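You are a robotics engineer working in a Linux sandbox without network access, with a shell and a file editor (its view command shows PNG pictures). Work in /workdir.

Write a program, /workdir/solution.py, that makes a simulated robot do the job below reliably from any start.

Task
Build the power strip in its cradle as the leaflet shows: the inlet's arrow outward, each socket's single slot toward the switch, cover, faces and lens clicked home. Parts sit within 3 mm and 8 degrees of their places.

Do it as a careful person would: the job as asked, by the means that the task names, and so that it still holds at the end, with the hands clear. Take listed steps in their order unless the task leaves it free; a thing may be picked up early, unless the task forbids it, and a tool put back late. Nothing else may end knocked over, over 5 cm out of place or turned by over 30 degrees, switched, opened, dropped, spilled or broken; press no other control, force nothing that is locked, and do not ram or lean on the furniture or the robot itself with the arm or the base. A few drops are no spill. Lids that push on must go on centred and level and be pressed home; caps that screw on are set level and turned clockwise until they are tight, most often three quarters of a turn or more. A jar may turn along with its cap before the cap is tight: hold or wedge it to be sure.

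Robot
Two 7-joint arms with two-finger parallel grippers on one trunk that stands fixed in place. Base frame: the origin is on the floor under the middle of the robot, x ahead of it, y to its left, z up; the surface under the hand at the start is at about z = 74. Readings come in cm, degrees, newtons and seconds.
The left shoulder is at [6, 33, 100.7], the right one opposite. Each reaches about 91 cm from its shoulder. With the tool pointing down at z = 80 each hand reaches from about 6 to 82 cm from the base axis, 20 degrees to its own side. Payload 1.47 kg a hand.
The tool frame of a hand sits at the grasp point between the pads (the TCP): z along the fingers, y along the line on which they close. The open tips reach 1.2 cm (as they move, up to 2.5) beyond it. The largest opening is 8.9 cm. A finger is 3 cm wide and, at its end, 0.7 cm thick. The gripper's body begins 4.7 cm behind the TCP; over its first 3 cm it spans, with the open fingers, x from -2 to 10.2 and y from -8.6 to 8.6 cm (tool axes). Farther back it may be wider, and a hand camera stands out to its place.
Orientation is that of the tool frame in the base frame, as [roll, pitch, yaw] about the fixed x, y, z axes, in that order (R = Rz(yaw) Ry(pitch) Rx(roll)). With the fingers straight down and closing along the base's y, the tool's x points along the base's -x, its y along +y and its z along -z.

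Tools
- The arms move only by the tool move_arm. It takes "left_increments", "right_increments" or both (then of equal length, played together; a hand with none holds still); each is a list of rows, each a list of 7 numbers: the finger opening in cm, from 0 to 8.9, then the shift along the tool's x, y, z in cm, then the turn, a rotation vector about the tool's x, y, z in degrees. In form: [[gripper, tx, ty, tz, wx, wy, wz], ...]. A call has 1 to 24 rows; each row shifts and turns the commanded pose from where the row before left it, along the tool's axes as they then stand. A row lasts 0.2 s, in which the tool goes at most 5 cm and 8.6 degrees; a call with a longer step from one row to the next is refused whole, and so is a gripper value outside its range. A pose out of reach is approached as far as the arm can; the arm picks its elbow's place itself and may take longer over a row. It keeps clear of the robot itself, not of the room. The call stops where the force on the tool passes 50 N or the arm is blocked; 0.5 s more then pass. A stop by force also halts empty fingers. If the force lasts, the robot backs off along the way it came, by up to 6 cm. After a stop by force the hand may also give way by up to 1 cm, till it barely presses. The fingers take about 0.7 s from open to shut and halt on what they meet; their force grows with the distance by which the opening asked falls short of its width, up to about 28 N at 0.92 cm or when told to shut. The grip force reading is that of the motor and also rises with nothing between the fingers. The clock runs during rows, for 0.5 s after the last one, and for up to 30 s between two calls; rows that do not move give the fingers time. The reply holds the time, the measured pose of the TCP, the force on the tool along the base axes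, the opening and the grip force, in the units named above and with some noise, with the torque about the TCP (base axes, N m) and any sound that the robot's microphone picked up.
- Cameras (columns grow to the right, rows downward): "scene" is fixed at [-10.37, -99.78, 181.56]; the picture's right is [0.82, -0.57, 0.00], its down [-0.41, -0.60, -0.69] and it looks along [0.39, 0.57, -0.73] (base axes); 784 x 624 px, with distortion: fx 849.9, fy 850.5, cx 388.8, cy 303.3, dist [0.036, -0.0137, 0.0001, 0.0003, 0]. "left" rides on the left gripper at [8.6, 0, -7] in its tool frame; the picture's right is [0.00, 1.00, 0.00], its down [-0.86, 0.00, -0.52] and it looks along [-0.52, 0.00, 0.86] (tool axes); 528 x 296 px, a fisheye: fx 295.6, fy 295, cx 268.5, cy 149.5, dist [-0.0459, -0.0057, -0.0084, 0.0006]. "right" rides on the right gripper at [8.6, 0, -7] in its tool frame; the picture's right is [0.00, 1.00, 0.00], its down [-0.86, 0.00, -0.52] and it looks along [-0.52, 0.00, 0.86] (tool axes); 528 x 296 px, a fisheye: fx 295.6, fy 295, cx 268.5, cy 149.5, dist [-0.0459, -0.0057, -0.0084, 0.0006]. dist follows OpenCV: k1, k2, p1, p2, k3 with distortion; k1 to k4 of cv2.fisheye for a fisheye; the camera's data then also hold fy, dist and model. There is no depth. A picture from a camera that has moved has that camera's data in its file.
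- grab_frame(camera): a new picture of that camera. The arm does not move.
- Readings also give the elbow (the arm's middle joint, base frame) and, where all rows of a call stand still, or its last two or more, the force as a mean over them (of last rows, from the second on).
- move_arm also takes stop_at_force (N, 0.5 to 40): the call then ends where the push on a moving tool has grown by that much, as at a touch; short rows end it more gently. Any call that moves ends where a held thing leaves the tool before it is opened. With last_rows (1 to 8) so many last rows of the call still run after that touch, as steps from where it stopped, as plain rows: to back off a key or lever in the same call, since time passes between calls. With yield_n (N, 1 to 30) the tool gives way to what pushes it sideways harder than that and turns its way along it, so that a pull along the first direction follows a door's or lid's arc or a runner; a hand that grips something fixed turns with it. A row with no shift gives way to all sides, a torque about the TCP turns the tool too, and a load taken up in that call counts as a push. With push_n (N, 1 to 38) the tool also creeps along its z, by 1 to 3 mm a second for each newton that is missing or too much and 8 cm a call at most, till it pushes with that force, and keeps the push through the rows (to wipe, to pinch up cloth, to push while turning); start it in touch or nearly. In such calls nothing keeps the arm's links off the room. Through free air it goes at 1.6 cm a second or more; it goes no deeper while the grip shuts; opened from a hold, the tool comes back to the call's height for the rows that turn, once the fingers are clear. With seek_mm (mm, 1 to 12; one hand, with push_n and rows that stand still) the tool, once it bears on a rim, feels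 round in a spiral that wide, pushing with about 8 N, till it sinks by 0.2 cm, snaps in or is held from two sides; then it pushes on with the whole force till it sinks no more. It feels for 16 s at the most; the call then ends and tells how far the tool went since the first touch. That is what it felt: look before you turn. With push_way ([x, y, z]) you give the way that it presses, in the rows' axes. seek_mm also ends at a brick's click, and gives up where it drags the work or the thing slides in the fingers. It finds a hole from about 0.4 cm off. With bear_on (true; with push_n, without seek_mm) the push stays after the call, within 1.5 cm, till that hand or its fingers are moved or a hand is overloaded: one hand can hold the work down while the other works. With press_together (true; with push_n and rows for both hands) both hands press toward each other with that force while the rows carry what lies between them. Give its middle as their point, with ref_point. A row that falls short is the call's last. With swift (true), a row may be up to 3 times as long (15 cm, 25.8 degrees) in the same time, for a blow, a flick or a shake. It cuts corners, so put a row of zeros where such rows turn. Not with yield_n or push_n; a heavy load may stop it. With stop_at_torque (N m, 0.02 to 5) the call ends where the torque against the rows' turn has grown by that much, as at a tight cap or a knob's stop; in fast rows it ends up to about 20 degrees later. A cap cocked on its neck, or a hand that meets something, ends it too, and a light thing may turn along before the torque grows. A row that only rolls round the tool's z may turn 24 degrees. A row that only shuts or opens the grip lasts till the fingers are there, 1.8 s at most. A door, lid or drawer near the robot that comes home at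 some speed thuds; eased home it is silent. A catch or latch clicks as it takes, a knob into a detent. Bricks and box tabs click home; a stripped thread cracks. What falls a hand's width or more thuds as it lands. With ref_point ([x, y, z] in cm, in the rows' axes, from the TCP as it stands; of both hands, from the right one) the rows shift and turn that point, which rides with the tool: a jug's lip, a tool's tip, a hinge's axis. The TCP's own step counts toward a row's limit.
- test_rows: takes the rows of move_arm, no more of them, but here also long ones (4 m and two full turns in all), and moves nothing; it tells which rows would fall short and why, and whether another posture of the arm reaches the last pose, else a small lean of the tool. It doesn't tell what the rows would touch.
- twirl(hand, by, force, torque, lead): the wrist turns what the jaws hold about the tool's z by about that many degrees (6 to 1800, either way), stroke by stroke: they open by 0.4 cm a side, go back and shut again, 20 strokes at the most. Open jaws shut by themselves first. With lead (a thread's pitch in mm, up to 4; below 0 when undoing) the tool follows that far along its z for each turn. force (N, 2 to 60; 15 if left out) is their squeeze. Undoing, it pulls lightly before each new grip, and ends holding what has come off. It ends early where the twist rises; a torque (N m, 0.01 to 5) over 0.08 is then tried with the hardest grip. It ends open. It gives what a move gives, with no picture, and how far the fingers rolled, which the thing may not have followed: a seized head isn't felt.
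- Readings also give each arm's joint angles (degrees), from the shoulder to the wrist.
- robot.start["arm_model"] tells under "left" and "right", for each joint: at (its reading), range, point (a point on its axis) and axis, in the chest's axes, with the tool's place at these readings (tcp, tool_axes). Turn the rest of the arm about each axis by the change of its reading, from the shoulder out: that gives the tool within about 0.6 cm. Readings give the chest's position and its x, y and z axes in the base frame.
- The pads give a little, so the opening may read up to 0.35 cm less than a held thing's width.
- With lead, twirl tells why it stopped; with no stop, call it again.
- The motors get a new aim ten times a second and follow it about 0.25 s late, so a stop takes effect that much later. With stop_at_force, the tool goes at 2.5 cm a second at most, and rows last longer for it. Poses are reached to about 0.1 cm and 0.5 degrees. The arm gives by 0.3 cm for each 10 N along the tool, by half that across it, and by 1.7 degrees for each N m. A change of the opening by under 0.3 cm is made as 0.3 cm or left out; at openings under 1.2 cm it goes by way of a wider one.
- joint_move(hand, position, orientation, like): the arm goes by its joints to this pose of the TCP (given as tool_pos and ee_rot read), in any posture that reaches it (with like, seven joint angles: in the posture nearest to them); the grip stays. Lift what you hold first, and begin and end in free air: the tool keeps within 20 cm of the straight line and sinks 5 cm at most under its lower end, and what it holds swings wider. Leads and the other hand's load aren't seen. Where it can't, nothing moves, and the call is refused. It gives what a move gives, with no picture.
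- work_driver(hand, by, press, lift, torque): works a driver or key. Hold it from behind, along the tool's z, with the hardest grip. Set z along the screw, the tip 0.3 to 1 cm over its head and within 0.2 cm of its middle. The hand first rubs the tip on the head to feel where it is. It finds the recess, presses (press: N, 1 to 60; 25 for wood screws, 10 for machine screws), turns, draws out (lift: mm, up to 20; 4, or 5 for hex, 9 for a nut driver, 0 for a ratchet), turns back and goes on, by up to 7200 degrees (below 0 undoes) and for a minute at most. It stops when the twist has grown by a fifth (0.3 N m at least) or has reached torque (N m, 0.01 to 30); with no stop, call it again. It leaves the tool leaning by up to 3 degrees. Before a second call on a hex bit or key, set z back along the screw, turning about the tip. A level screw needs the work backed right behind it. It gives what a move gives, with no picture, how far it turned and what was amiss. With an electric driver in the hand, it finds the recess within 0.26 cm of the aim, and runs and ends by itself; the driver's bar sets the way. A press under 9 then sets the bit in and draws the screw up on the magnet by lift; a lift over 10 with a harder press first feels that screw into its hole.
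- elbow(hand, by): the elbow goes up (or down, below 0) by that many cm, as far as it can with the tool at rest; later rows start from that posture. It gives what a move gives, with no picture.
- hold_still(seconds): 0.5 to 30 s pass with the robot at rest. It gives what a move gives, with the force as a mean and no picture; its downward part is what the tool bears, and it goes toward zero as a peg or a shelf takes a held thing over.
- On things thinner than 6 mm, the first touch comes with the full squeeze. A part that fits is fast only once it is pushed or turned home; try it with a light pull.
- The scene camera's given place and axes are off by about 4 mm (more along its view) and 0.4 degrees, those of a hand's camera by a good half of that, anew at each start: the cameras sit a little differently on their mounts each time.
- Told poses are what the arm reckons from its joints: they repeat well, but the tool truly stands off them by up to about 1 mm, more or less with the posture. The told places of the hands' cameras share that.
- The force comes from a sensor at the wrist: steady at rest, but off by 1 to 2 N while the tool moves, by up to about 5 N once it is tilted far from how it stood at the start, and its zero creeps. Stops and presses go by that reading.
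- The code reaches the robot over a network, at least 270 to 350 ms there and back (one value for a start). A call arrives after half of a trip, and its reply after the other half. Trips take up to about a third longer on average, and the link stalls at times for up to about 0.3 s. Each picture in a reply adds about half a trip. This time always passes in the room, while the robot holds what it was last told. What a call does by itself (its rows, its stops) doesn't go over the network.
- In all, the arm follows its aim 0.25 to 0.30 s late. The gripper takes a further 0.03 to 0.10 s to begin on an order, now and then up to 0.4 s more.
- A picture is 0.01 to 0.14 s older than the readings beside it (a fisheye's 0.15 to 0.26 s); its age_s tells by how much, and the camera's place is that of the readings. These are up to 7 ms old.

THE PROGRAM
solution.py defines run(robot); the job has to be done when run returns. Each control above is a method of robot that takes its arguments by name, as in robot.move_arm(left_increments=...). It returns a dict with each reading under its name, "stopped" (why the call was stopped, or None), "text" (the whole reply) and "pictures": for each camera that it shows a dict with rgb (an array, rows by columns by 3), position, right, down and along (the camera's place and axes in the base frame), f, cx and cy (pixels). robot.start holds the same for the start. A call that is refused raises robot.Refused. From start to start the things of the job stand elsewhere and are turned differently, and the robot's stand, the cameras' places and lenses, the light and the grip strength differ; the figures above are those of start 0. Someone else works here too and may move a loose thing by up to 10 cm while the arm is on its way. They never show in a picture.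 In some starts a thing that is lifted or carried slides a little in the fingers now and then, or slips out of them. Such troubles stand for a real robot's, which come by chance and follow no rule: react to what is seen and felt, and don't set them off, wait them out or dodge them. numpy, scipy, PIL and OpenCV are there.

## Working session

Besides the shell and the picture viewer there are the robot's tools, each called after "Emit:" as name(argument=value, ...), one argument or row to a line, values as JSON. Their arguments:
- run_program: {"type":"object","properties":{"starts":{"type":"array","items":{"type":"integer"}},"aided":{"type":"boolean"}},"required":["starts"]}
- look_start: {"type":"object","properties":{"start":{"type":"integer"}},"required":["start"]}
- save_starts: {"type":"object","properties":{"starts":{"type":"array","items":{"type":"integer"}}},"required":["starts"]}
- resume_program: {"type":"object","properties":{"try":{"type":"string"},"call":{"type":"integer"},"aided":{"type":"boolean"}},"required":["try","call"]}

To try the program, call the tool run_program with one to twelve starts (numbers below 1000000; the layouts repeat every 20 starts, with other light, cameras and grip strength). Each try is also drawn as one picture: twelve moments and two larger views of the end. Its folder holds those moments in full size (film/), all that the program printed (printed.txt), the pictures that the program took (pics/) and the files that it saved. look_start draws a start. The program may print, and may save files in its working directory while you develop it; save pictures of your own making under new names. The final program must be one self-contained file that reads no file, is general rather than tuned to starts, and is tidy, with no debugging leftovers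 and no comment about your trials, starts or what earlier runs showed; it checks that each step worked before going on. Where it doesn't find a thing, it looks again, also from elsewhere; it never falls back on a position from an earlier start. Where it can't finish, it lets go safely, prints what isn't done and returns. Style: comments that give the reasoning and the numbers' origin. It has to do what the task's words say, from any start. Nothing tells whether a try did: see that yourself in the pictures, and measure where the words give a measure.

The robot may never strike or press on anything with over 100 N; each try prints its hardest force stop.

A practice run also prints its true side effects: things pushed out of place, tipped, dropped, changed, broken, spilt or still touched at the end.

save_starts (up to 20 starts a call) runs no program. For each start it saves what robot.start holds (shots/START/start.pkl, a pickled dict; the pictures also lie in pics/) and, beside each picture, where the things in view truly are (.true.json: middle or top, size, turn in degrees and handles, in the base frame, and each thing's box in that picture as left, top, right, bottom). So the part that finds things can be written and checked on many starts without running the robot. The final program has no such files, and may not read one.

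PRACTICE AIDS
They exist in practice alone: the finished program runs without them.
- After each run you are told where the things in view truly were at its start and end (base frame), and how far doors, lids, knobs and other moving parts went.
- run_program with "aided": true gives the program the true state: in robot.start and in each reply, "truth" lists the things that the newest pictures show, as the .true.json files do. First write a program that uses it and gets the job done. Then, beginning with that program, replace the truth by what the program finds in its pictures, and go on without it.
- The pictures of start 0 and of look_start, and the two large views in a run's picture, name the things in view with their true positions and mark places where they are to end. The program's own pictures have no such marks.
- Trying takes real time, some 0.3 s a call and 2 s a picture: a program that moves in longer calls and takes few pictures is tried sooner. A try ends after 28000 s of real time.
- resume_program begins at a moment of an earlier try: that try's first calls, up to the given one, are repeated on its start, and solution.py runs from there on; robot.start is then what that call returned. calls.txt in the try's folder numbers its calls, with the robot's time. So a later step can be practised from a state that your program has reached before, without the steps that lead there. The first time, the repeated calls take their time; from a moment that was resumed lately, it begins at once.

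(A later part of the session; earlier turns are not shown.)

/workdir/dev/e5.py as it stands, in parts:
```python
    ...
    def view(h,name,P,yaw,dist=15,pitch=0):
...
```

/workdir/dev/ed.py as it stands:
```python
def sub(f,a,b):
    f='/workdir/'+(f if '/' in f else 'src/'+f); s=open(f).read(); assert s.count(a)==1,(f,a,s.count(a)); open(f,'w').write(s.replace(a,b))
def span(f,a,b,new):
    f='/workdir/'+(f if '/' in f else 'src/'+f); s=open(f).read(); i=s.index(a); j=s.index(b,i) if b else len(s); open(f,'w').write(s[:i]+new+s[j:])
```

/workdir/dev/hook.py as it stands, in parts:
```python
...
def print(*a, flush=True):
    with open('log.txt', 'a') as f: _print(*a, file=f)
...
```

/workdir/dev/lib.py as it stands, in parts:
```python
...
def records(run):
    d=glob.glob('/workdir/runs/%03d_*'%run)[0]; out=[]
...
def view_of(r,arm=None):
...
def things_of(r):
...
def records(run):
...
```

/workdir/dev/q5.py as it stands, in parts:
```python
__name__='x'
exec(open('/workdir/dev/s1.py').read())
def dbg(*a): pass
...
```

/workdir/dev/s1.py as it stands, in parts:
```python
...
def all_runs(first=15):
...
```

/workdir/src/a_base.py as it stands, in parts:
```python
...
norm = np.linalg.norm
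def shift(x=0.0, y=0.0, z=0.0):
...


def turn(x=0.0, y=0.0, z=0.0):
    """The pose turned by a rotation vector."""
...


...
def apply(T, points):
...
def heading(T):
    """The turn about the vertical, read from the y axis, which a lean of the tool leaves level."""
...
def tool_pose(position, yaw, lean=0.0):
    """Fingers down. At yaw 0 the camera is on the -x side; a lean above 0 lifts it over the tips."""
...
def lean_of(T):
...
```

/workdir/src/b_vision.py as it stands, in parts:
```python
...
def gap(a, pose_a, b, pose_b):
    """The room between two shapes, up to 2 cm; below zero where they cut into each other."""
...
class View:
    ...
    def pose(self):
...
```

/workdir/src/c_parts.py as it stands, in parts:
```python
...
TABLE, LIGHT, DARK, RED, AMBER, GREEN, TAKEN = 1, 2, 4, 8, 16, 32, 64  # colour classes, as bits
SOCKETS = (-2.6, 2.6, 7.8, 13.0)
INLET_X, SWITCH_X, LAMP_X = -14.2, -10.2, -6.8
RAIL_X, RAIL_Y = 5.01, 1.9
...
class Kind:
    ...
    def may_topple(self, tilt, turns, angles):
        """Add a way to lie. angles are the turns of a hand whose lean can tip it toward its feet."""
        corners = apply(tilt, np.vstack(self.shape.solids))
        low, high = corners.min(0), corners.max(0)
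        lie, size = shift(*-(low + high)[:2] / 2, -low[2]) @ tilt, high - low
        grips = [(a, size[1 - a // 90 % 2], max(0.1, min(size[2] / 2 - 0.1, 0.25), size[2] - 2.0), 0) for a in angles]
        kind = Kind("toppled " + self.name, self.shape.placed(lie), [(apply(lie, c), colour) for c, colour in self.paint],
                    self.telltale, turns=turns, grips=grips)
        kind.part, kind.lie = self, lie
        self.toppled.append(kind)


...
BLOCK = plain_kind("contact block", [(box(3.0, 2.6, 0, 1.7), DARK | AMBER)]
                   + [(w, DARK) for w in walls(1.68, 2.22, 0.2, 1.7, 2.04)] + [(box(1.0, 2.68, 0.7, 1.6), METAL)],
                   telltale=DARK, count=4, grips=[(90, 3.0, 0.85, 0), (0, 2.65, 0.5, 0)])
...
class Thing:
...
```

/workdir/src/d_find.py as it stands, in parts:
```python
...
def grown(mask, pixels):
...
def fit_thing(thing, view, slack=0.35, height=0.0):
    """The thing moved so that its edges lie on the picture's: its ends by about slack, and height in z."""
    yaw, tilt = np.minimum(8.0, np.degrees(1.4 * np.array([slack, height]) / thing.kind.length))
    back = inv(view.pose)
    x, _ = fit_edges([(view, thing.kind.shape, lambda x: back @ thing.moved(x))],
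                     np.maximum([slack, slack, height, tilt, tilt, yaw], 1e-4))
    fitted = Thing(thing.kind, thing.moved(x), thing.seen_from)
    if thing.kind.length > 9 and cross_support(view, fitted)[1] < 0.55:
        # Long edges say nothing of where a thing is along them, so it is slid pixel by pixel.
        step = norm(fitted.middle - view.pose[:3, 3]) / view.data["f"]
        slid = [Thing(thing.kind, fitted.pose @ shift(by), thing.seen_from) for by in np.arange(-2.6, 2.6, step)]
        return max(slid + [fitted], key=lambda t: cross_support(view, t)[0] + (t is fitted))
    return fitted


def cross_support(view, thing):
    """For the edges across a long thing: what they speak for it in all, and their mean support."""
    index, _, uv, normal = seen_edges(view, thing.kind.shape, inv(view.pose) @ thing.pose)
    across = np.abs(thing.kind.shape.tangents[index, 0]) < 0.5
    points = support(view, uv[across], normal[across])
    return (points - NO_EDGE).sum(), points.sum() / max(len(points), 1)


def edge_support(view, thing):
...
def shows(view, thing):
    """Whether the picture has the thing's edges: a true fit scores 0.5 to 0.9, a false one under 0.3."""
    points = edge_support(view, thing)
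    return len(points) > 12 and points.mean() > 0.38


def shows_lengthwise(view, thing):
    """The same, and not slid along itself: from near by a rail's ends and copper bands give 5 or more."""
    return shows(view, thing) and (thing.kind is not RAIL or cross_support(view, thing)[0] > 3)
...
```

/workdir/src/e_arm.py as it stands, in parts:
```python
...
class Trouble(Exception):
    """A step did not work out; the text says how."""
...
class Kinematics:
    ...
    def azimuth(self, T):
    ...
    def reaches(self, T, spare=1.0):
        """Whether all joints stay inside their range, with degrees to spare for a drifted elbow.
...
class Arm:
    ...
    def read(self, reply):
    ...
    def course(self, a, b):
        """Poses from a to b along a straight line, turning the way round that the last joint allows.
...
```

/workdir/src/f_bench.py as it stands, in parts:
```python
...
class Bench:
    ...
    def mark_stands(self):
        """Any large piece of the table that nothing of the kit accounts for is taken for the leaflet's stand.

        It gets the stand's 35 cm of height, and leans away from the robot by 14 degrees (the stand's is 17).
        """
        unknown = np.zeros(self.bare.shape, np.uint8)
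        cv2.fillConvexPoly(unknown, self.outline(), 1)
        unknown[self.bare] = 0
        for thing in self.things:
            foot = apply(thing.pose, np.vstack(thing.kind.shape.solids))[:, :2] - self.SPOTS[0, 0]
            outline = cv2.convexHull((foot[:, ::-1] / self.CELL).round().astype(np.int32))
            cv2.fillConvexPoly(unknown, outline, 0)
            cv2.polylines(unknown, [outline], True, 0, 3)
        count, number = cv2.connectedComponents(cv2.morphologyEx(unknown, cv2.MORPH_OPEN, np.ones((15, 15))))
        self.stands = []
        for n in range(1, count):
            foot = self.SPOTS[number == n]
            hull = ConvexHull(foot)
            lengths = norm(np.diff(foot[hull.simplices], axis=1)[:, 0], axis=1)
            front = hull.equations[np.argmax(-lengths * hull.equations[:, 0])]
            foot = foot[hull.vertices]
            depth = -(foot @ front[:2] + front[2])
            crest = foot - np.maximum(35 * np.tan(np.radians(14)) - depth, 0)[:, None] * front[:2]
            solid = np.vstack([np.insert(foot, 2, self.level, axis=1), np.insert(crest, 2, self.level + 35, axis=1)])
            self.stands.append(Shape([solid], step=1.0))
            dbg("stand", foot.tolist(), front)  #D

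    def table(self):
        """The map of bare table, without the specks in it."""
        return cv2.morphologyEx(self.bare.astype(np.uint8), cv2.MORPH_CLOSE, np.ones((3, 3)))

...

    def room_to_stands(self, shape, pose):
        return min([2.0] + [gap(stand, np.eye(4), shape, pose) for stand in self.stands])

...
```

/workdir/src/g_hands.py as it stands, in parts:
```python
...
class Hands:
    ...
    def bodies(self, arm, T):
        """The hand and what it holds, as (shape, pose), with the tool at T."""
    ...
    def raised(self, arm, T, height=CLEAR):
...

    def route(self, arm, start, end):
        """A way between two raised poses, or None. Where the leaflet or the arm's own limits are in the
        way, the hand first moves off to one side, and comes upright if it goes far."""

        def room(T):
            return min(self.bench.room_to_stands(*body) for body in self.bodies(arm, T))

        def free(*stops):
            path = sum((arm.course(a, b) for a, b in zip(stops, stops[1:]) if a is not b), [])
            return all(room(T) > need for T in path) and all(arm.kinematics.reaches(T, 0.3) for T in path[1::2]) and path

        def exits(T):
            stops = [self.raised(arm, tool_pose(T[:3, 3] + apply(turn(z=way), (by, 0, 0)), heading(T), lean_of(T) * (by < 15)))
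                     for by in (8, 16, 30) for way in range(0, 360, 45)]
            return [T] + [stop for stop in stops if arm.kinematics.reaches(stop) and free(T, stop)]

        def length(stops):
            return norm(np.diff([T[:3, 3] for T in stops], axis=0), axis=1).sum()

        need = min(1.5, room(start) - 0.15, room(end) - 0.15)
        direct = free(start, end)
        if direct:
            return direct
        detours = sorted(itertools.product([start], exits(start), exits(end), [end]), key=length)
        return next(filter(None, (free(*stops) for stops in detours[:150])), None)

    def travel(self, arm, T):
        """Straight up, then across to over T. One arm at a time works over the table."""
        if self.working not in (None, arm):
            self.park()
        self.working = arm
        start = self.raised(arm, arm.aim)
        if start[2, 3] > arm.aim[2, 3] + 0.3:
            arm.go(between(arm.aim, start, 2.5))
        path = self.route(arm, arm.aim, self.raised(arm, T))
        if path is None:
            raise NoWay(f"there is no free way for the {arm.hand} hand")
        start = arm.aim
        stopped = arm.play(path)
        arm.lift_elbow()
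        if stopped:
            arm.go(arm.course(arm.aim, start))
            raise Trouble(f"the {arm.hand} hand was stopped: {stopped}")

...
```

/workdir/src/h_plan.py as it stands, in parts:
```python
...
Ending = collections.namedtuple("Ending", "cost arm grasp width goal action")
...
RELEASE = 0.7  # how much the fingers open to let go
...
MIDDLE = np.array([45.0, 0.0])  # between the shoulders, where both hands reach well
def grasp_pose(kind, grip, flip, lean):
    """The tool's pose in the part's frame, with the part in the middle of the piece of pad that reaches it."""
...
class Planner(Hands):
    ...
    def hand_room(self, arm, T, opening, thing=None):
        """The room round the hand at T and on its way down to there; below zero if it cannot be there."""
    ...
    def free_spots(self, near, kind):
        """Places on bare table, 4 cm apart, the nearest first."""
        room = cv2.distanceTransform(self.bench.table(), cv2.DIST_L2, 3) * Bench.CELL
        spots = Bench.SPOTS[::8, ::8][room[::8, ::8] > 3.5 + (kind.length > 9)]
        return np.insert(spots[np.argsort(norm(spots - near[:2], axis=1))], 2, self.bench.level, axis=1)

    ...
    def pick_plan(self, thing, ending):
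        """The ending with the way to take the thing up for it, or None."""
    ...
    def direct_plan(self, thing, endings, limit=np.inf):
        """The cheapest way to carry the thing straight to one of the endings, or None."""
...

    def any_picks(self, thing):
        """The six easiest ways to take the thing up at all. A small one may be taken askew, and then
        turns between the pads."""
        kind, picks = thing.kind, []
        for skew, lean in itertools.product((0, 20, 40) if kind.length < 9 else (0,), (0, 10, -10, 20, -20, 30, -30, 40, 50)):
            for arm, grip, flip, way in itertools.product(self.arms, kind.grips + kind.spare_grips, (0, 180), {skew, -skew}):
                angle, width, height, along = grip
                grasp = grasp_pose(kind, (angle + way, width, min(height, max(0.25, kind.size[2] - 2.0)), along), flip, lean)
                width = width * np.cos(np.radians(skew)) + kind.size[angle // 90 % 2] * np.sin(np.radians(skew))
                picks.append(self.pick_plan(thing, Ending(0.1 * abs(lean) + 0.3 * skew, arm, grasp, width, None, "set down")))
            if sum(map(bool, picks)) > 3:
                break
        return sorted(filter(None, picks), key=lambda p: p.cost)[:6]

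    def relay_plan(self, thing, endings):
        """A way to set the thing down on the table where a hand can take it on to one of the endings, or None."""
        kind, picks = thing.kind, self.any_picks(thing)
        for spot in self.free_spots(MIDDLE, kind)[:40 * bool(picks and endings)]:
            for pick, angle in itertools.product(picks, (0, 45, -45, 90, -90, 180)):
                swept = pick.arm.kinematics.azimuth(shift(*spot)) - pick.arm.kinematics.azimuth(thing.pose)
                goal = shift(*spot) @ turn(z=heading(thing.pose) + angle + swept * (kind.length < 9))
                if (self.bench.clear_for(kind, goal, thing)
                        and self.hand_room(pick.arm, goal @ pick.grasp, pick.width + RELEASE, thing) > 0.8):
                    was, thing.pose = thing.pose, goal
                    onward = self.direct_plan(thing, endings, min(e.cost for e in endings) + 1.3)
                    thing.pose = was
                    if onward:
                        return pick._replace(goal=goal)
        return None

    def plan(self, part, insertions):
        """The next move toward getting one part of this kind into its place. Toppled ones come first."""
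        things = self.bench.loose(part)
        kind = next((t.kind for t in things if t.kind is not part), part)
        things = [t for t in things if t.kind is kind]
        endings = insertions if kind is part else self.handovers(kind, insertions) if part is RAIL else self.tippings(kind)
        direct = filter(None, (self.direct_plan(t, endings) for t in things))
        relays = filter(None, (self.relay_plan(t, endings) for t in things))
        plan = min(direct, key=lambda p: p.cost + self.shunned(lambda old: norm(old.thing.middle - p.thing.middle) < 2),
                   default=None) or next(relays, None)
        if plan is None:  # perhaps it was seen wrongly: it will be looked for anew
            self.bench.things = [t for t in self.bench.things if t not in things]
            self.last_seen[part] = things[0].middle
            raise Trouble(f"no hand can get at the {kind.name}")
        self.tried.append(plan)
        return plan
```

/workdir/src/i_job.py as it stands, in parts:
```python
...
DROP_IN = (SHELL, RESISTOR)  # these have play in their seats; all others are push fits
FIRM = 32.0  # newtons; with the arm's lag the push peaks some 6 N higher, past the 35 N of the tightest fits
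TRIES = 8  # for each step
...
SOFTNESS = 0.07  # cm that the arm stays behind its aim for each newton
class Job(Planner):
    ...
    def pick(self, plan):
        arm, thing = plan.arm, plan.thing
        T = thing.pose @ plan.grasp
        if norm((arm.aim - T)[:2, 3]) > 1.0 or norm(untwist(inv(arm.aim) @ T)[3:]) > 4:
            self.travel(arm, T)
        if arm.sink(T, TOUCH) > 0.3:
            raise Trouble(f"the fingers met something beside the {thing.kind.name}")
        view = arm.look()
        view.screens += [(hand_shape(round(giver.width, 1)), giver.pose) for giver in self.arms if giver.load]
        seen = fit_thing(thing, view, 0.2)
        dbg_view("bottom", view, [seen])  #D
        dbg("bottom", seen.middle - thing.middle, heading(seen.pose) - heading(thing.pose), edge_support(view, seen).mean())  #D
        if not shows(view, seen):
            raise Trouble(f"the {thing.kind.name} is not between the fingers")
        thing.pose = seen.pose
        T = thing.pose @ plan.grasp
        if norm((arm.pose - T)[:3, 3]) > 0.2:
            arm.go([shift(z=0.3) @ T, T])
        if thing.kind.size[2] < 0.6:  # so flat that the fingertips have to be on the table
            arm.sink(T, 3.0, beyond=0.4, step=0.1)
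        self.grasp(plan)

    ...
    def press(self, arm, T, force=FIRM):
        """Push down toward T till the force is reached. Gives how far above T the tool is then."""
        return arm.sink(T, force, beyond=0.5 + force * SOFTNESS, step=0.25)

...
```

```bash
cd /workdir && cat > /tmp/e1.py <<'E'
exec(open('/workdir/dev/ed.py').read())
span('d_find.py','    if thing.kind.length > 9 and cross_support(view, fitted)[1] < 0.55:','\n\ndef cross_support','''    if thing.kind.length < 9:
        return fitted
    # Long edges say nothing of where a thing is along them, and its marks repeat with the sockets.
    if cross_support(view, fitted)[1] < 0.55:
        pixel = norm(fitted.middle - view.pose[:3, 3]) / view.data["f"]
        fitted = best_slide(fitted, view, np.arange(-PITCH / 2, PITCH / 2, pixel))
    return best_slide(fitted, view, PITCH * np.array([-2, -1, 1, 2]))


def best_slide(thing, view, slides):
    """The thing slid along itself by one of these, if the edges across it speak clearly for that."""
    slid = [Thing(thing.kind, thing.pose @ shift(by), thing.seen_from) for by in slides]
    return max(slid + [thing], key=lambda t: cross_support(view, t)[0] + 1.5 * (t is thing))
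''')
sub('c_parts.py',"SOCKETS = (-2.6, 2.6, 7.8, 13.0)\n","PITCH, SOCKETS = 5.2, (-2.6, 2.6, 7.8, 13.0)\n")
sub('d_find.py','''    """Whether the picture has the thing's edges: a true fit scores 0.5 to 0.9, a false one under 0.3."""
    points = edge_support(view, thing)
    return len(points) > 12 and points.mean() > 0.38
''','''    """Whether the picture has the thing's edges: a true fit scores 0.5 to 0.9, a false one under 0.3.

    A contact block is black on black within its outline, and scores less in the hand's shadow.
    """
    points = edge_support(view, thing)
    return len(points) > 12 and points.mean() > (0.28 if thing.kind.part is BLOCK else 0.38)
''')
sub('i_job.py','''        if not shows(view, seen):
            raise Trouble(f"the {thing.kind.name} is not between the fingers")
''','''        if not shows(view, seen) or norm(seen.middle - thing.middle) > 0.8:
            raise Trouble(f"the {thing.kind.name} is not between the fingers")
''')
sub('i_job.py',"beyond=0.5 + force * SOFTNESS, step=0.25)","beyond=0.5 + force * SOFTNESS, step=0.16)")
sub('i_job.py',"FIRM = 32.0  # newtons; with the arm's lag the push peaks some 6 N higher","FIRM = 33.0  # newtons; with the arm's lag the push peaks some 6 N higher")

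# routes
span('g_hands.py','    def route(self','    def travel(','''    def route(self, arm, start, end):
        """A way between two raised poses, or None.

        At either end the hand may move off to one side, and comes upright if it goes far. That gets it
        round the leaflet and the arm's own limits, and keeps a load over bare table rather than over the
        open strip and the other parts.
        """

        def room(T):
            return min(self.bench.room_to_stands(*body) for body in self.bodies(arm, T))

        def exits(T):
            steps = [apply(turn(z=way), (by, 0, 0)) for by in (7, 12, 20, 30) for way in range(0, 360, 45)]
            return [T] + [self.raised(arm, tool_pose(T[:3, 3] + d, heading(T), lean_of(T) * (norm(d) < 15))) for d in steps]

        @functools.lru_cache(None)
        def leg(i, j):
            """The poses from one stop to another, or None if the hand cannot go that way."""
            if i == j:
                return []
            if not all(arm.kinematics.reaches(stops[k]) for k in (i, j) if k not in (0, last)):
                return None
            path = arm.course(stops[i], stops[j])
            free = all(room(T) > need for T in path) and all(arm.kinematics.reaches(T, 0.3) for T in path[1::2])
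            return path if free else None

        @functools.lru_cache(None)
        def cost(i, j):
            line = np.linspace(stops[i][:2, 3], stops[j][:2, 3], 25)
            crowded = np.clip(2 - self.bench.at(spaces, line) / 3, 0, 1).mean()  # within 3 to 6 cm of something
            return (2 + norm(line[-1] - line[0]) * (1 + 4 * crowded * bool(arm.load))) * (i != j)

        need, spaces = min(1.5, room(start) - 0.15, room(end) - 0.15), self.bench.spaces()
        stops = exits(start) + exits(end)
        last = len(stops) // 2
        ways = [((0, i), (i, j), (j, last)) for i in range(last) for j in range(last, 2 * last)]
        for way in sorted(ways, key=lambda way: sum(cost(*pair) for pair in way)):
            if all(leg(*way[k]) is not None for k in (0, 2, 1)):
                return sum((leg(*pair) for pair in way), [])
            if leg.cache_info().currsize > 250:
                break
        return None

''')
span('f_bench.py','''        unknown[self.bare] = 0
''','        count, number = cv2.connectedComponents(cv2.morph','''        unknown[self.bare | grown(self.footprints(), 2)] = 0
''')
span('f_bench.py','    def table(self):','    def room_to_stands','''    def cells(self, points):
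        return ((points[..., :2] - self.SPOTS[0, 0]) / self.CELL).round().astype(np.int32)

    def at(self, chart, points):
        """The values of a map under the points; those beyond it get its border's."""
        return chart[tuple(np.clip(self.cells(points), 0, np.array(chart.shape) - 1).T)]

    def footprints(self):
        covered = np.zeros(self.bare.shape, np.uint8)
        for thing in self.things:
            foot = self.cells(apply(thing.pose, np.vstack(thing.kind.shape.solids)))
            cv2.fillConvexPoly(covered, cv2.convexHull(foot[:, ::-1].copy()), 1)
        return covered > 0

    def table(self):
        """The map of bare table, without the specks in it."""
        return cv2.morphologyEx(self.bare.astype(np.uint8), cv2.MORPH_CLOSE, np.ones((3, 3)))

    def spaces(self):
        """The map of how far the nearest thing is, or the table's edge."""
        return cv2.distanceTransform(self.table() * ~self.footprints(), cv2.DIST_L2, 3) * self.CELL

    def clear_for(self, kind, pose, but=None):
        """Whether such a thing would lie wholly on bare table there, 2 cm from all else."""
        return self.at(self.table(), apply(pose, kind.shape.points)).all() and self.room(kind.shape, pose, [but]) >= 2.0

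''')
sub('h_plan.py','''        room = cv2.distanceTransform(self.bench.table(), cv2.DIST_L2, 3) * Bench.CELL
        spots = Bench.SPOTS[::8, ::8][room[::8, ::8] > 3.5 + (kind.length > 9)]
''','''        spots = Bench.SPOTS[::8, ::8][self.bench.spaces()[::8, ::8] > 3.5 + (kind.length > 9)]
''')
span('h_plan.py','    def any_picks','    def relay_plan','''    def any_picks(self, thing):
        """The six easiest ways to take the thing up at all.

        In a tight place a small one may be taken askew (it then turns between the pads), by one edge of
        the pads, or by its top.
        """
        kind, picks, small = thing.kind, [], thing.kind.length < 9
        ways = [(0.1 * abs(lean) + 0.15 * abs(skew) + 2 * abs(aside) + top, lean, skew, aside, top)
                for lean in (0, 10, -10, 20, -20, 30, -30, 40, 50) for skew in (0, 20, -20, 40, -40)[:1 + 4 * small]
                for aside in (0, 1, -1)[:1 + 2 * (small and abs(lean) < 20)] for top in (0, 1)[:1 + small]]
        for cost, lean, skew, aside, top in sorted(ways):
            for arm, grip, flip in itertools.product(self.arms, kind.grips + kind.spare_grips, (0, 180)):
                angle, width, height, along = grip
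                height = kind.size[2] - 0.75 if top else min(height, max(0.25, kind.size[2] - 2.0))
                grasp = grasp_pose(kind, (angle + skew, width, height, along), flip, lean)
                grasp = shift(*apply(turn(z=angle + skew), (aside, 0, 0))) @ grasp
                width = width * np.cos(np.radians(skew)) + kind.size[angle // 90 % 2] * abs(np.sin(np.radians(skew)))
                picks += filter(None, [self.pick_plan(thing, Ending(cost, arm, grasp, width, None, "set down"))])
            if len(picks) > 3:
                break
        return sorted(picks, key=lambda p: p.cost)[:6]

''')
span('h_plan.py','    def relay_plan','    def plan(','''    def relay_plan(self, thing, endings=None):
        """A way to set the thing down on a free place, or None; one from which it can go on to the endings, if given."""
        kind, picks = thing.kind, self.any_picks(thing)
        for spot in self.free_spots(MIDDLE, kind)[:(120 if endings is None else 40) * bool(picks and endings != [])]:
            for pick, angle in itertools.product(picks, (0, 45, -45, 90, -90, 180)):
                swept = pick.arm.kinematics.azimuth(shift(*spot)) - pick.arm.kinematics.azimuth(thing.pose)
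                goal = shift(*spot) @ turn(z=heading(thing.pose) + angle + swept * (kind.length < 9))
                if (self.bench.clear_for(kind, goal, thing)
                        and self.hand_room(pick.arm, goal @ pick.grasp, pick.width + RELEASE, thing) > 0.8):
                    was, thing.pose = thing.pose, goal
                    onward = endings is None or self.direct_plan(thing, endings, min(e.cost for e in endings) + 1.3)
                    thing.pose = was
                    if onward:
                        return pick._replace(goal=goal)
        return None

    def neighbours(self, thing):
        """The loose parts that leave a finger no room beside the thing, the nearest first."""
        gaps = {t: gap(t.kind.shape, t.pose, thing.kind.shape, thing.pose) for t in self.bench.things
                if t.loose and t.kind.grips and t is not thing}
        return sorted((t for t in gaps if gaps[t] < 2.0), key=gaps.get)

''')
sub('h_plan.py','''        relays = filter(None, (self.relay_plan(t, endings) for t in things))
''','''        relays = filter(None, itertools.chain((self.relay_plan(t, endings) for t in things),
                                              (self.relay_plan(n) for t in things for n in self.neighbours(t))))
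''')
sub('c_parts.py','''                    self.telltale, turns=turns, grips=grips)
''','''                    self.telltale, turns=turns, grips=[grip(a) for a in angles],
                    spare_grips=[grip(90)] * (90 not in angles and self.length < 9))
''')
sub('c_parts.py','''        grips = [(a, size[1 - a // 90 % 2], max(0.1, min(size[2] / 2 - 0.1, 0.25), size[2] - 2.0), 0) for a in angles]
''','''
        def grip(angle):
            return angle, size[1 - angle // 90 % 2], max(0.1, min(size[2] / 2 - 0.1, 0.25), size[2] - 2.0), 0

''')
E
python3 /tmp/e1.py; cat dev/p3.py; cat > dev/a1.py <<'E'
# a1.py FIRSTRUN: does the pitch check move any recorded fit of a long thing?
__name__='x'
exec(open('/workdir/dev/s1.py').read())
def one(run):
    out=[]; low=collections.defaultdict(lambda:99)
    for r in records(run):
        if r['tag'] in ('close','bottom','after'):
            t=things_of(r)[0]
            if t.kind.length>9:
                v=view_of(r); s=[cross_support(v,Thing(t.kind,t.pose@shift(k*5.2)))[0] for k in (0,-2,-1,1,2)]
                m=s[0]-max(s[1:])
                if m<1: out.append((r['call'],r['tag'],t.kind.name,round(s[0],1),round(m,1)))
    return run,out
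cv2.setNumThreads(1)
with mp.Pool(2) as p:
    for run,out in p.imap(one,all_runs(int(sys.argv[1]))):
        if out: print(run,str(out).replace('np.float64',''))
E
OMP_NUM_THREADS=1 python3 dev/a1.py 19 | cut -c1-420
```

```text
# plan and route every loose thing of recorded layouts; with a seed, each is first moved by up to 10 cm
exec(open('/workdir/dev/lib.py').read())
import multiprocessing as mp
def dbg(*a): pass
def go(j,arm,T):
    if j.working not in (None,arm): j.working.aim=j.waiting_pose(j.working)
    j.working=arm; s=j.raised(arm,arm.aim); p=j.route(arm,s,j.raised(arm,T)); arm.aim=T
    if p is None: raise Trouble('no way %s %s %.0f -> %s %.0f'%(arm.hand,s[:3,3].round(),heading(s),T[:3,3].round(),heading(T)))
def one(a):
    run,seed=a; j=state(run); rng=np.random.default_rng(seed); out=[]; t0=time.process_time()
    j.bench.things=[t for t in j.bench.things if j.bench.room_to_stands(t.kind.shape,t.pose)>-.5]
    for n,(part,place) in enumerate(STEPS):
        L=j.bench.loose(part)
        if not L: out.append('missing '+part.name); j.bench.things.append(Thing(part,j.strip@place)); j.bench.things[-1].loose=False; continue
        if seed and part is not RAIL:
            t=L[rng.integers(len(L))]
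            for _ in range(30):
                P=t.moved([*apply(turn(z=rng.uniform(0,360)),(rng.uniform(3,10),0,0)),0,0,rng.uniform(-180,180)*(part.length<9)])
                if j.bench.clear_for(part,P,t): t.pose=P; break
        try:
            ins=j.insertions(part,j.strip@place)
            for _ in range(3):
                at=[t.middle[:2].round() for t in j.bench.loose(part)]
                p=j.plan(part,ins); arm=p.arm; arm.load=None; arm.opening=p.opening; go(j,arm,p.thing.pose@p.grasp)
                j.bench.things.remove(p.thing); arm.load=p.thing,inv(p.grasp); arm.width=p.width; go(j,arm,p.goal@p.grasp); arm.load=None
                if p.action=='insert': break
                if p.cost>2.9: out.append('(%s %s cost %.0f)'%(part.name,p.thing.middle[:2].round(),p.cost))
                j.bench.things.append(Thing(part,p.goal))
        except Trouble as e: out.append('FAIL %s %s %s'%(part.name,e,at))
        for a in j.arms: a.load=None
        t=Thing(part,j.strip@place); t.loose=False; j.bench.things.append(t)
    return '%s %d %.0fs %s'%(run,seed,time.process_time()-t0,out)
if __name__=='__main__':
    cv2.setNumThreads(1)
    runs=[rs(s) for s in sys.argv[2:]]
    with mp.Pool(2) as p:
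        for s in p.imap(one,[(r,int(k)) for k in sys.argv[1].split(',') for r in runs]): print(s,flush=True)Traceback (most recent call last):
  File "/workdir/dev/a1.py", line 3, in <module>
    exec(open('/workdir/dev/s1.py').read())
    ~~~~^^^^^^^^^^^^^^^^^^^^^^^^^^^^^^^^^^^
  File "<string>", line 2, in <module>
  File "<string>", line 2, in <module>
  File "/workdir/src/c_parts.py", line 131, in <module>
    RAIL.may_topple(turn(x=90), 1, [0])
    ~~~~~~~~~~~~~~~^^^^^^^^^^^^^^^^^^^^
  File "/workdir/src/c_parts.py", line 56, in may_topple
    spare_grips=[grip(90)] * (90 not in angles and self.length < 9))
                ~~~~~~~~~~~^~~~~~~~~~~~~~~~~~~~~~~~~~~~~~~~~~~~~~~~
TypeError: can't multiply sequence by non-int of type 'numpy.bool'
```

```bash
cd /workdir && wc -l src/* && cat mk.sh && cat src/a_base.py src/b_vision.py
```

```text
    63 src/a_base.py
   286 src/b_vision.py
   186 src/c_parts.py
   242 src/d_find.py
   199 src/e_arm.py
   179 src/f_bench.py
   217 src/g_hands.py
   192 src/h_plan.py
   345 src/i_job.py
  1909 total
#!/bin/bash
# dev build: mk.sh [extra python line]; final build: mk.sh final
cd /workdir
if [ "$1" = final ]; then cat src/*.py | grep -v '  #D$' | sed 's/#F //' > solution.py
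else (cat src/*.py dev/hook.py; echo "DEV_STEPS=99"; echo "$1") > solution.py; fi
python3 -m py_compile solution.py && wc -l solution.py
import collections
import contextlib
import copy
import functools
import itertools

import cv2
import numpy as np
from scipy import ndimage
from scipy.spatial import ConvexHull
from scipy.spatial.transform import Rotation

# --------------------------------------------------------------------------------------------------
# Poses are 4 x 4 matrices; lengths are in cm and angles in degrees.
# --------------------------------------------------------------------------------------------------

inv = np.linalg.inv
norm = np.linalg.norm


def shift(x=0.0, y=0.0, z=0.0):
    T = np.eye(4)
    T[:3, 3] = x, y, z
    return T


def turn(x=0.0, y=0.0, z=0.0):
    """The pose turned by a rotation vector."""
    T = np.eye(4)
    T[:3, :3] = cv2.Rodrigues(np.radians(np.array([x, y, z], float)))[0]
    return T


def twist(v):
    """Six numbers (shift, rotation vector) as a pose."""
    return shift(*v[:3]) @ turn(*v[3:])


def untwist(T):
    return np.r_[T[:3, 3], Rotation.from_matrix(T[:3, :3]).as_rotvec(degrees=True)]


def apply(T, points):
    return np.asarray(points, float) @ T[:3, :3].T + T[:3, 3]


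def wrap(angle):
    return (angle + 180.0) % 360.0 - 180.0


def heading(T):
    """The turn about the vertical, read from the y axis, which a lean of the tool leaves level."""
    return np.degrees(np.arctan2(-T[0, 1], T[1, 1]))


def tool_pose(position, yaw, lean=0.0):
    """Fingers down. At yaw 0 the camera is on the -x side; a lean above 0 lifts it over the tips."""
    return shift(*position) @ turn(z=yaw) @ turn(y=180.0 + lean)


def lean_of(T):
    R = (turn(z=-heading(T)) @ T)[:3, :3]
    return np.degrees(np.arctan2(-R[0, 2], -R[2, 2]))


# --------------------------------------------------------------------------------------------------
# Seeing: the edges of a known shape are fitted to the edges in the pictures
# --------------------------------------------------------------------------------------------------

def box(sx, sy, z0, z1, x=0.0, y=0.0, bevel=(0, 0, 0, 0), bevel_height=0.0):
    """The corners of a box; bevel draws its top in on the -x, +x, -y and +y side."""
    xs, ys = (x - sx / 2, x + sx / 2), (y - sy / 2, y + sy / 2)
    top = itertools.product((xs[0] + bevel[0], xs[1] - bevel[1]), (ys[0] + bevel[2], ys[1] - bevel[3]), (z1,))
    return np.array(list(itertools.product(xs, ys, (z0, z1 - bevel_height))) + list(top))


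def drum(radius, z0, z1, sides=20):
    a = np.arange(sides) * 2 * np.pi / sides
    return np.array([(radius * np.cos(t), radius * np.sin(t), z) for t in a for z in (z0, z1)])


def hidden(planes, eye, points):
    """Which points lie behind or inside one of the convex solids given by their planes (solids, n, 4)."""
    at_points = planes[..., :3] @ points.T.astype(np.float32) + planes[..., 3:]
    rate = (planes[..., :3] @ eye.astype(np.float32) + planes[..., 3])[..., None] - at_points
    cross = -at_points / np.where(np.abs(rate) < 1e-6, 1e-6, rate)
    enter = np.where(rate <= -1e-6, cross, 0).max(1)
    leave = np.where(rate > -1e-6, cross, 1).min(1)
    return (enter < leave).any(0)


class Shape:
    """Convex solids, and points along their edges and round the polygons printed on the first one."""

    def __init__(self, solids, prints=(), step=0.15, plain=(), rounding=0.0):
        """Solids numbered in plain only hide things; rounding is the radius of the first solid's edges."""
        self.solids, self.prints, self.settings = solids, prints, (step, plain, rounding)
        corners = np.vstack(solids)
        self.low, self.high = corners.min(0), corners.max(0)
        hulls = [ConvexHull(s) for s in solids]
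        faces = [np.unique(h.equations.round(5), axis=0) for h in hulls]
        most = max(map(len, faces))
        planes = np.array([np.vstack([f] + [f[:1]] * (most - len(f))) for f in faces], np.float32)
        self.planes = planes + np.float32([0, 0, 0, 0.012])  # drawn in, so that no edge hides itself
        self.bounds = np.float32([np.c_[np.vstack([np.eye(3), -np.eye(3)]), np.r_[-self.high, self.low]]])
        edges = []
        for p in prints:
            out = faces[0][np.argmax(faces[0] @ np.append(p.mean(0), 1)), :3]
            edges += [(a, b, out, out, -1) for a, b in zip(p, np.roll(p, 1, 0))]
        for k, h in enumerate(hulls):
            for i, j in zip(np.repeat(np.arange(len(h.simplices)), 3), h.neighbors.ravel()):
                n1, n2 = h.equations[i, :3], h.equations[j, :3]
                if i < j and n1 @ n2 < 0.9999 and k not in plain:
                    edges.append((*h.points[np.intersect1d(h.simplices[i], h.simplices[j])], n1, n2, k))
        rows = []
        for number, (a, b, n1, n2, k) in enumerate(edges):
            length = norm(b - a)
            margin = min(0.08, length / 2)  # corners are blurred
            n = max(int((length - 2 * margin) / step) + 1, 3 * (k < 0))
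            for t in margin + (np.arange(n) + 0.5) / n * (length - 2 * margin):
                rows.append(np.r_[a + (b - a) * t / length, (b - a) / length, n1, n2, k, number])
        rows = np.array(rows).reshape(-1, 14)
        # Where an edge runs in or along another solid there is no line to be seen.
        inside = (planes[..., :3] @ rows[:, :3].T + planes[..., 3:]).max(1) < 0.01
        rows = rows[(inside.sum(0) <= 1) | (rows[:, 12] < 0)]
        self.points, self.tangents, self.side1, self.side2 = np.split(rows[:, :12], 4, axis=1)
        self.edge_number = rows[:, 13].astype(int)
        self.rounding = rounding * (rows[:, 12:13] == 0)
        # The facets of a round thing show only at its outline.
        self.smooth = ((self.side1 * self.side2).sum(1) > 0.9) & (rows[:, 12] >= 0)

    def placed(self, T):
        return Shape([apply(T, s) for s in self.solids], [apply(T, p) for p in self.prints], *self.settings)

    def visible(self, eye):
        """The edge points seen from eye (in the shape's own frame): their numbers and where they show."""
        sight = eye - self.points
        front1, front2 = (sight * self.side1).sum(1) > 0, (sight * self.side2).sum(1) > 0
        index = np.flatnonzero(np.where(self.smooth, front1 != front2, front1 | front2))
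        index = index[~hidden(self.planes, eye, self.points[index])]
        # A rounded edge shows where the sight line grazes it, or else half way round.
        corner = (self.side1 + self.side2)[index]
        graze = np.cross(self.tangents[index], sight[index])
        graze *= np.sign((graze * corner).sum(1, keepdims=True))
        out = np.where((front1 != front2)[index, None], graze, corner)
        out /= norm(out, axis=1, keepdims=True) + 1e-9
        return index, self.points[index] + self.rounding[index] * (out - corner)

    def distance(self, points, enough=2.0):
        """How near the nearest of the points (in the shape's own frame) comes, if nearer than enough."""
        near = points[((points > self.low - enough) & (points < self.high + enough)).all(1)]
        away = (self.planes[..., :3] @ near.T.astype(np.float32) + self.planes[..., 3:]).max(1)
        return away.min(initial=enough)


def gap(a, pose_a, b, pose_b):
    """The room between two shapes, up to 2 cm; below zero where they cut into each other."""
    T = inv(pose_a) @ pose_b
    return min(a.distance(apply(T, b.points)), b.distance(apply(inv(T), a.points)))


def sample(image, uv):
    """The image's values at pixel places of any shape."""
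    flat = uv.reshape(-1, 2).astype(np.float32)
    grid = np.resize(flat, (len(flat) // 256 + 1, 256, 2))
    values = cv2.remap(image, grid, None, cv2.INTER_LINEAR, borderMode=cv2.BORDER_REPLICATE)
    return values.reshape(grid.shape[0] * 256, -1)[:len(flat)].reshape(uv.shape[:-1] + image.shape[2:])


UNLIKELY = 0.008  # the support that a fit must gain to stray by one standard deviation


def clearness(contrast):
    """From 0 for the grain of a picture (2 grey levels a pixel) to 1 for any plain edge."""
    return np.clip((contrast - 2.0) / 10.0, 0, 1)


def told_pose(picture):
    T = shift(*picture["position"])
    T[:3, :3] = Rotation.from_matrix(np.array([picture["right"], picture["down"], picture["along"]]).T).as_matrix()
    return T


class View:
    """One picture. arm.lens is the error of the camera's told place, which calibrating finds."""

    def __init__(self, picture, arm):
        self.arm, self.data = arm, picture
        self.rgb = np.asarray(picture["rgb"])[..., :3]
        self.image = cv2.GaussianBlur(self.rgb.astype(np.float32), (0, 0), 0.6)
        self.told = told_pose(picture)
        self.tool = self.told @ inv(arm.mount)
        self.fingers = finger_shape(round(arm.width, 1))
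        self.screens = [(self.fingers, self.tool)]  # what may stand in front of the thing looked at

    @property
    def pose(self):
        return self.told @ twist(self.arm.lens)

    def pixels(self, q):
        """Points in the camera's frame to pixels, by OpenCV's fisheye model."""
        c, k = self.data, self.data["dist"]
        r = np.hypot(q[..., 0], q[..., 1]) + 1e-9
        a = np.minimum(np.arctan2(r, q[..., 2]), 1.35)  # the polynomial turns back beyond that
        b = a * a
        s = a * (1 + b * (k[0] + b * (k[1] + b * (k[2] + b * k[3])))) / r
        return np.stack([q[..., 0] * s * c["f"] + c["cx"], q[..., 1] * s * c["fy"] + c["cy"]], -1)

    def project(self, points):
        return self.pixels(apply(inv(self.pose), points))

    def within(self, uv, margin=4):
        rows, columns = self.rgb.shape[:2]
        return ((uv > margin) & (uv < (columns - 1 - margin, rows - 1 - margin))).all(-1)

    def behind(self, things):
        """The same view, knowing that these things hide what lies behind them."""
        view = copy.copy(self)
        view.screens = self.screens + [(t.kind.shape, t.pose) for t in things]
        return view

    def screened(self, points):
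        """Which points (base frame) are behind the screens."""
        behind = np.zeros(len(points), bool)
        eye = self.pose[:3, 3]
        for shape, pose in self.screens:
            back = inv(pose)
            local, local_eye = apply(back, points), apply(back, eye)
            near = np.flatnonzero(hidden(shape.bounds, local_eye, local) & ~behind)
            behind[near] = hidden(shape.planes, local_eye, local[near])
        return behind

    def slopes(self, uv, normal, reach):
        """How steeply the colour changes along each normal, at every half pixel within reach."""
        steps = np.arange(-2 * int(np.ceil(reach)) - 1, 2 * int(np.ceil(reach)) + 2) / 2
        along = normal[:, ::-1] * (1, -1)
        line = uv[:, None] + steps[None, :, None] * normal[:, None]
        profile = sum(sample(self.image, line + s * along[:, None]) for s in (-1.0, 0.0, 1.0)) / 3
        return steps[1:-1], norm(profile[:, 2:] - profile[:, :-2], axis=-1)

    def edge_offsets(self, uv, normal, reach):
        """How far along each normal the likeliest edge lies (pixels), and its contrast."""
        steps, slope = self.slopes(uv, normal, reach + 1)
        before, peak, after = slope[:, :-2], slope[:, 1:-1], slope[:, 2:]
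        merit = np.sqrt(peak) * np.exp(-(steps[1:-1] / reach) ** 2) * ((peak >= before) & (peak > after))
        best = (np.arange(len(uv)), merit.argmax(1))
        bend = np.minimum(before[best] - 2 * peak[best] + after[best], -1e-6)
        offset = steps[1:-1][best[1]] + np.clip(0.25 * (before[best] - after[best]) / bend, -0.5, 0.5)
        return offset, peak[best] * (merit[best] > 0)

    def likely_offsets(self, uv, normal, moves):
        """Up to four unlike ways to move the points together onto edges, the best first.

        moves holds their pixels per standard deviation of each unknown. Thin walls have edges side by
        side, where the nearest is often the wrong one, so many moves are drawn and the best are improved.
        """
        ways, sizes, _ = np.linalg.svd(moves, full_matrices=False)
        moves = (ways * sizes)[:, sizes > 0.2 * np.sqrt(len(uv))]
        some = slice(None, None, len(uv) // 250 + 1)
        steps, slope = self.slopes(uv[some], normal[some], min(45.0, 3 + 2.5 * norm(moves, axis=1).max()))
        peaks = clearness(slope) * (slope >= ndimage.maximum_filter1d(slope, 3))
        random = np.random.default_rng(0)
        tries = np.zeros((1, moves.shape[1]))
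        for count, scatter, blur in ((3000, 1.0, 2.0), (40, 0.25, 1.3), (40, 0.08, 1.0)):
            field = np.max([np.roll(peaks, i, 1) * np.exp(-(i / 2 / blur) ** 2) for i in range(-6, 7)], axis=0)
            near = tries + scatter * random.standard_normal((count, *tries.shape))
            near[0] = tries
            index = np.clip(np.rint(2 * (near @ moves[some].T - steps[0])).astype(int), 0, len(steps) - 1)
            merit = field[np.arange(len(field)), index].mean(-1) - UNLIKELY * (near ** 2).sum(-1)
            if len(tries) == 1:
                tries = near[np.argsort(-merit[:, 0])[:30], 0]
            else:
                tries = near[merit.argmax(0), np.arange(30)][np.argsort(-merit.max(0))]
        found = []
        for offsets in tries @ moves.T:
            if all(np.abs(offsets - other).max() > 2.5 for other in found):
                found.append(offsets)
        return found[:4]


def seen_edges(view, shape, in_camera):
    """The shape's edge points that the view shows: numbers, places, pixels and normals in the picture."""
    index, local = shape.visible(inv(in_camera)[:3, 3])
    points = apply(in_camera, local)
    uv = view.pixels(points)
    along = view.pixels(points + 0.01 * shape.tangents[index] @ in_camera[:3, :3].T) - uv
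    length = norm(along, axis=1)
    keep = view.within(uv) & (length * norm(points, axis=1) > 0.003 * view.data["f"])  # not seen end on
    keep[keep] = ~view.screened(apply(view.pose, points[keep]))
    return index[keep], local[keep], uv[keep], along[keep, ::-1] * (1, -1) / length[keep, None]


def support(view, uv, normal):
    """For each point: 1 where a clear edge runs through it, down to 0."""
    if len(uv) == 0:
        return np.zeros(0)
    offset, contrast = view.edge_offsets(uv, normal, 2)
    return clearness(contrast) * np.exp(-offset ** 2)


def linearised(terms, x):
    """For each picture: its view, the edge points' pixels and normals, and how they move with x."""
    for _, group in itertools.groupby(terms, lambda term: id(term[0].image)):
        rows = []
        for view, shape, place in group:
            T = place(x)
            _, local, uv, normal = seen_edges(view, shape, T)
            if len(uv):
                moved = np.array([apply(place(x + dx), local) for dx in np.eye(len(x)) * 1e-3])
                rows.append((uv, normal, ((view.pixels(moved) - uv) * normal).sum(-1).T * 1e3))
        if rows:
            yield (view, *map(np.vstack, zip(*rows)))


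def stepped(x, spread, J, miss, weight, scales):
    """One step of least squares that heeds the less a point, the farther it stays beyond the scale."""
    step = np.zeros(len(x))
    for scale in scales:
        w = weight / (1 + ((miss - J @ step) / scale) ** 2) ** 2
        step = np.linalg.solve(J.T @ (J * w[:, None]) + np.diag(spread ** -2.0), J.T @ (w * miss) - x / spread ** 2)
    return x + step


def refined(terms, spread, x):
    """From x to the nearest edges. Gives the new x and the mean support."""
    for reach in (2.5, 1.5, 1.5):
        seen = [(J, *view.edge_offsets(uv, normal, reach)) for view, uv, normal, J in linearised(terms, x)]
        if not seen:
            return x, 0.0
        J, miss, contrast = map(np.concatenate, zip(*seen))
        weight, last = clearness(contrast), x
        x = stepped(x, spread, J, miss, weight, [0.35 * reach] * 4)
    return x, (weight * np.exp(-(miss - J @ (x - last)) ** 2)).mean()


def fit_edges(terms, spread, search=True):
    """Find the numbers x that lay the shapes' edges on the pictures' edges; gives x and the mean support.

    Each term is (view, shape, function from x to the shape's pose in the camera's frame); spread is how
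    far each number is expected from zero.
    """
    spread = np.asarray(spread, float)
    starts = [np.zeros(len(spread))]
    seen = list(linearised(terms, starts[0])) if search else []
    for misses in zip(*(view.likely_offsets(uv, normal, J * spread) for view, uv, normal, J in seen)):
        starts.append(stepped(starts[0], spread, np.vstack([s[3] for s in seen]), np.concatenate(misses),
                              1.0, (100, 8, 4, 2)))
    fits = [refined(terms, spread, x) for x in starts]
    return max(fits, key=lambda fit: fit[1] - UNLIKELY * ((fit[0] / spread) ** 2).sum())
```

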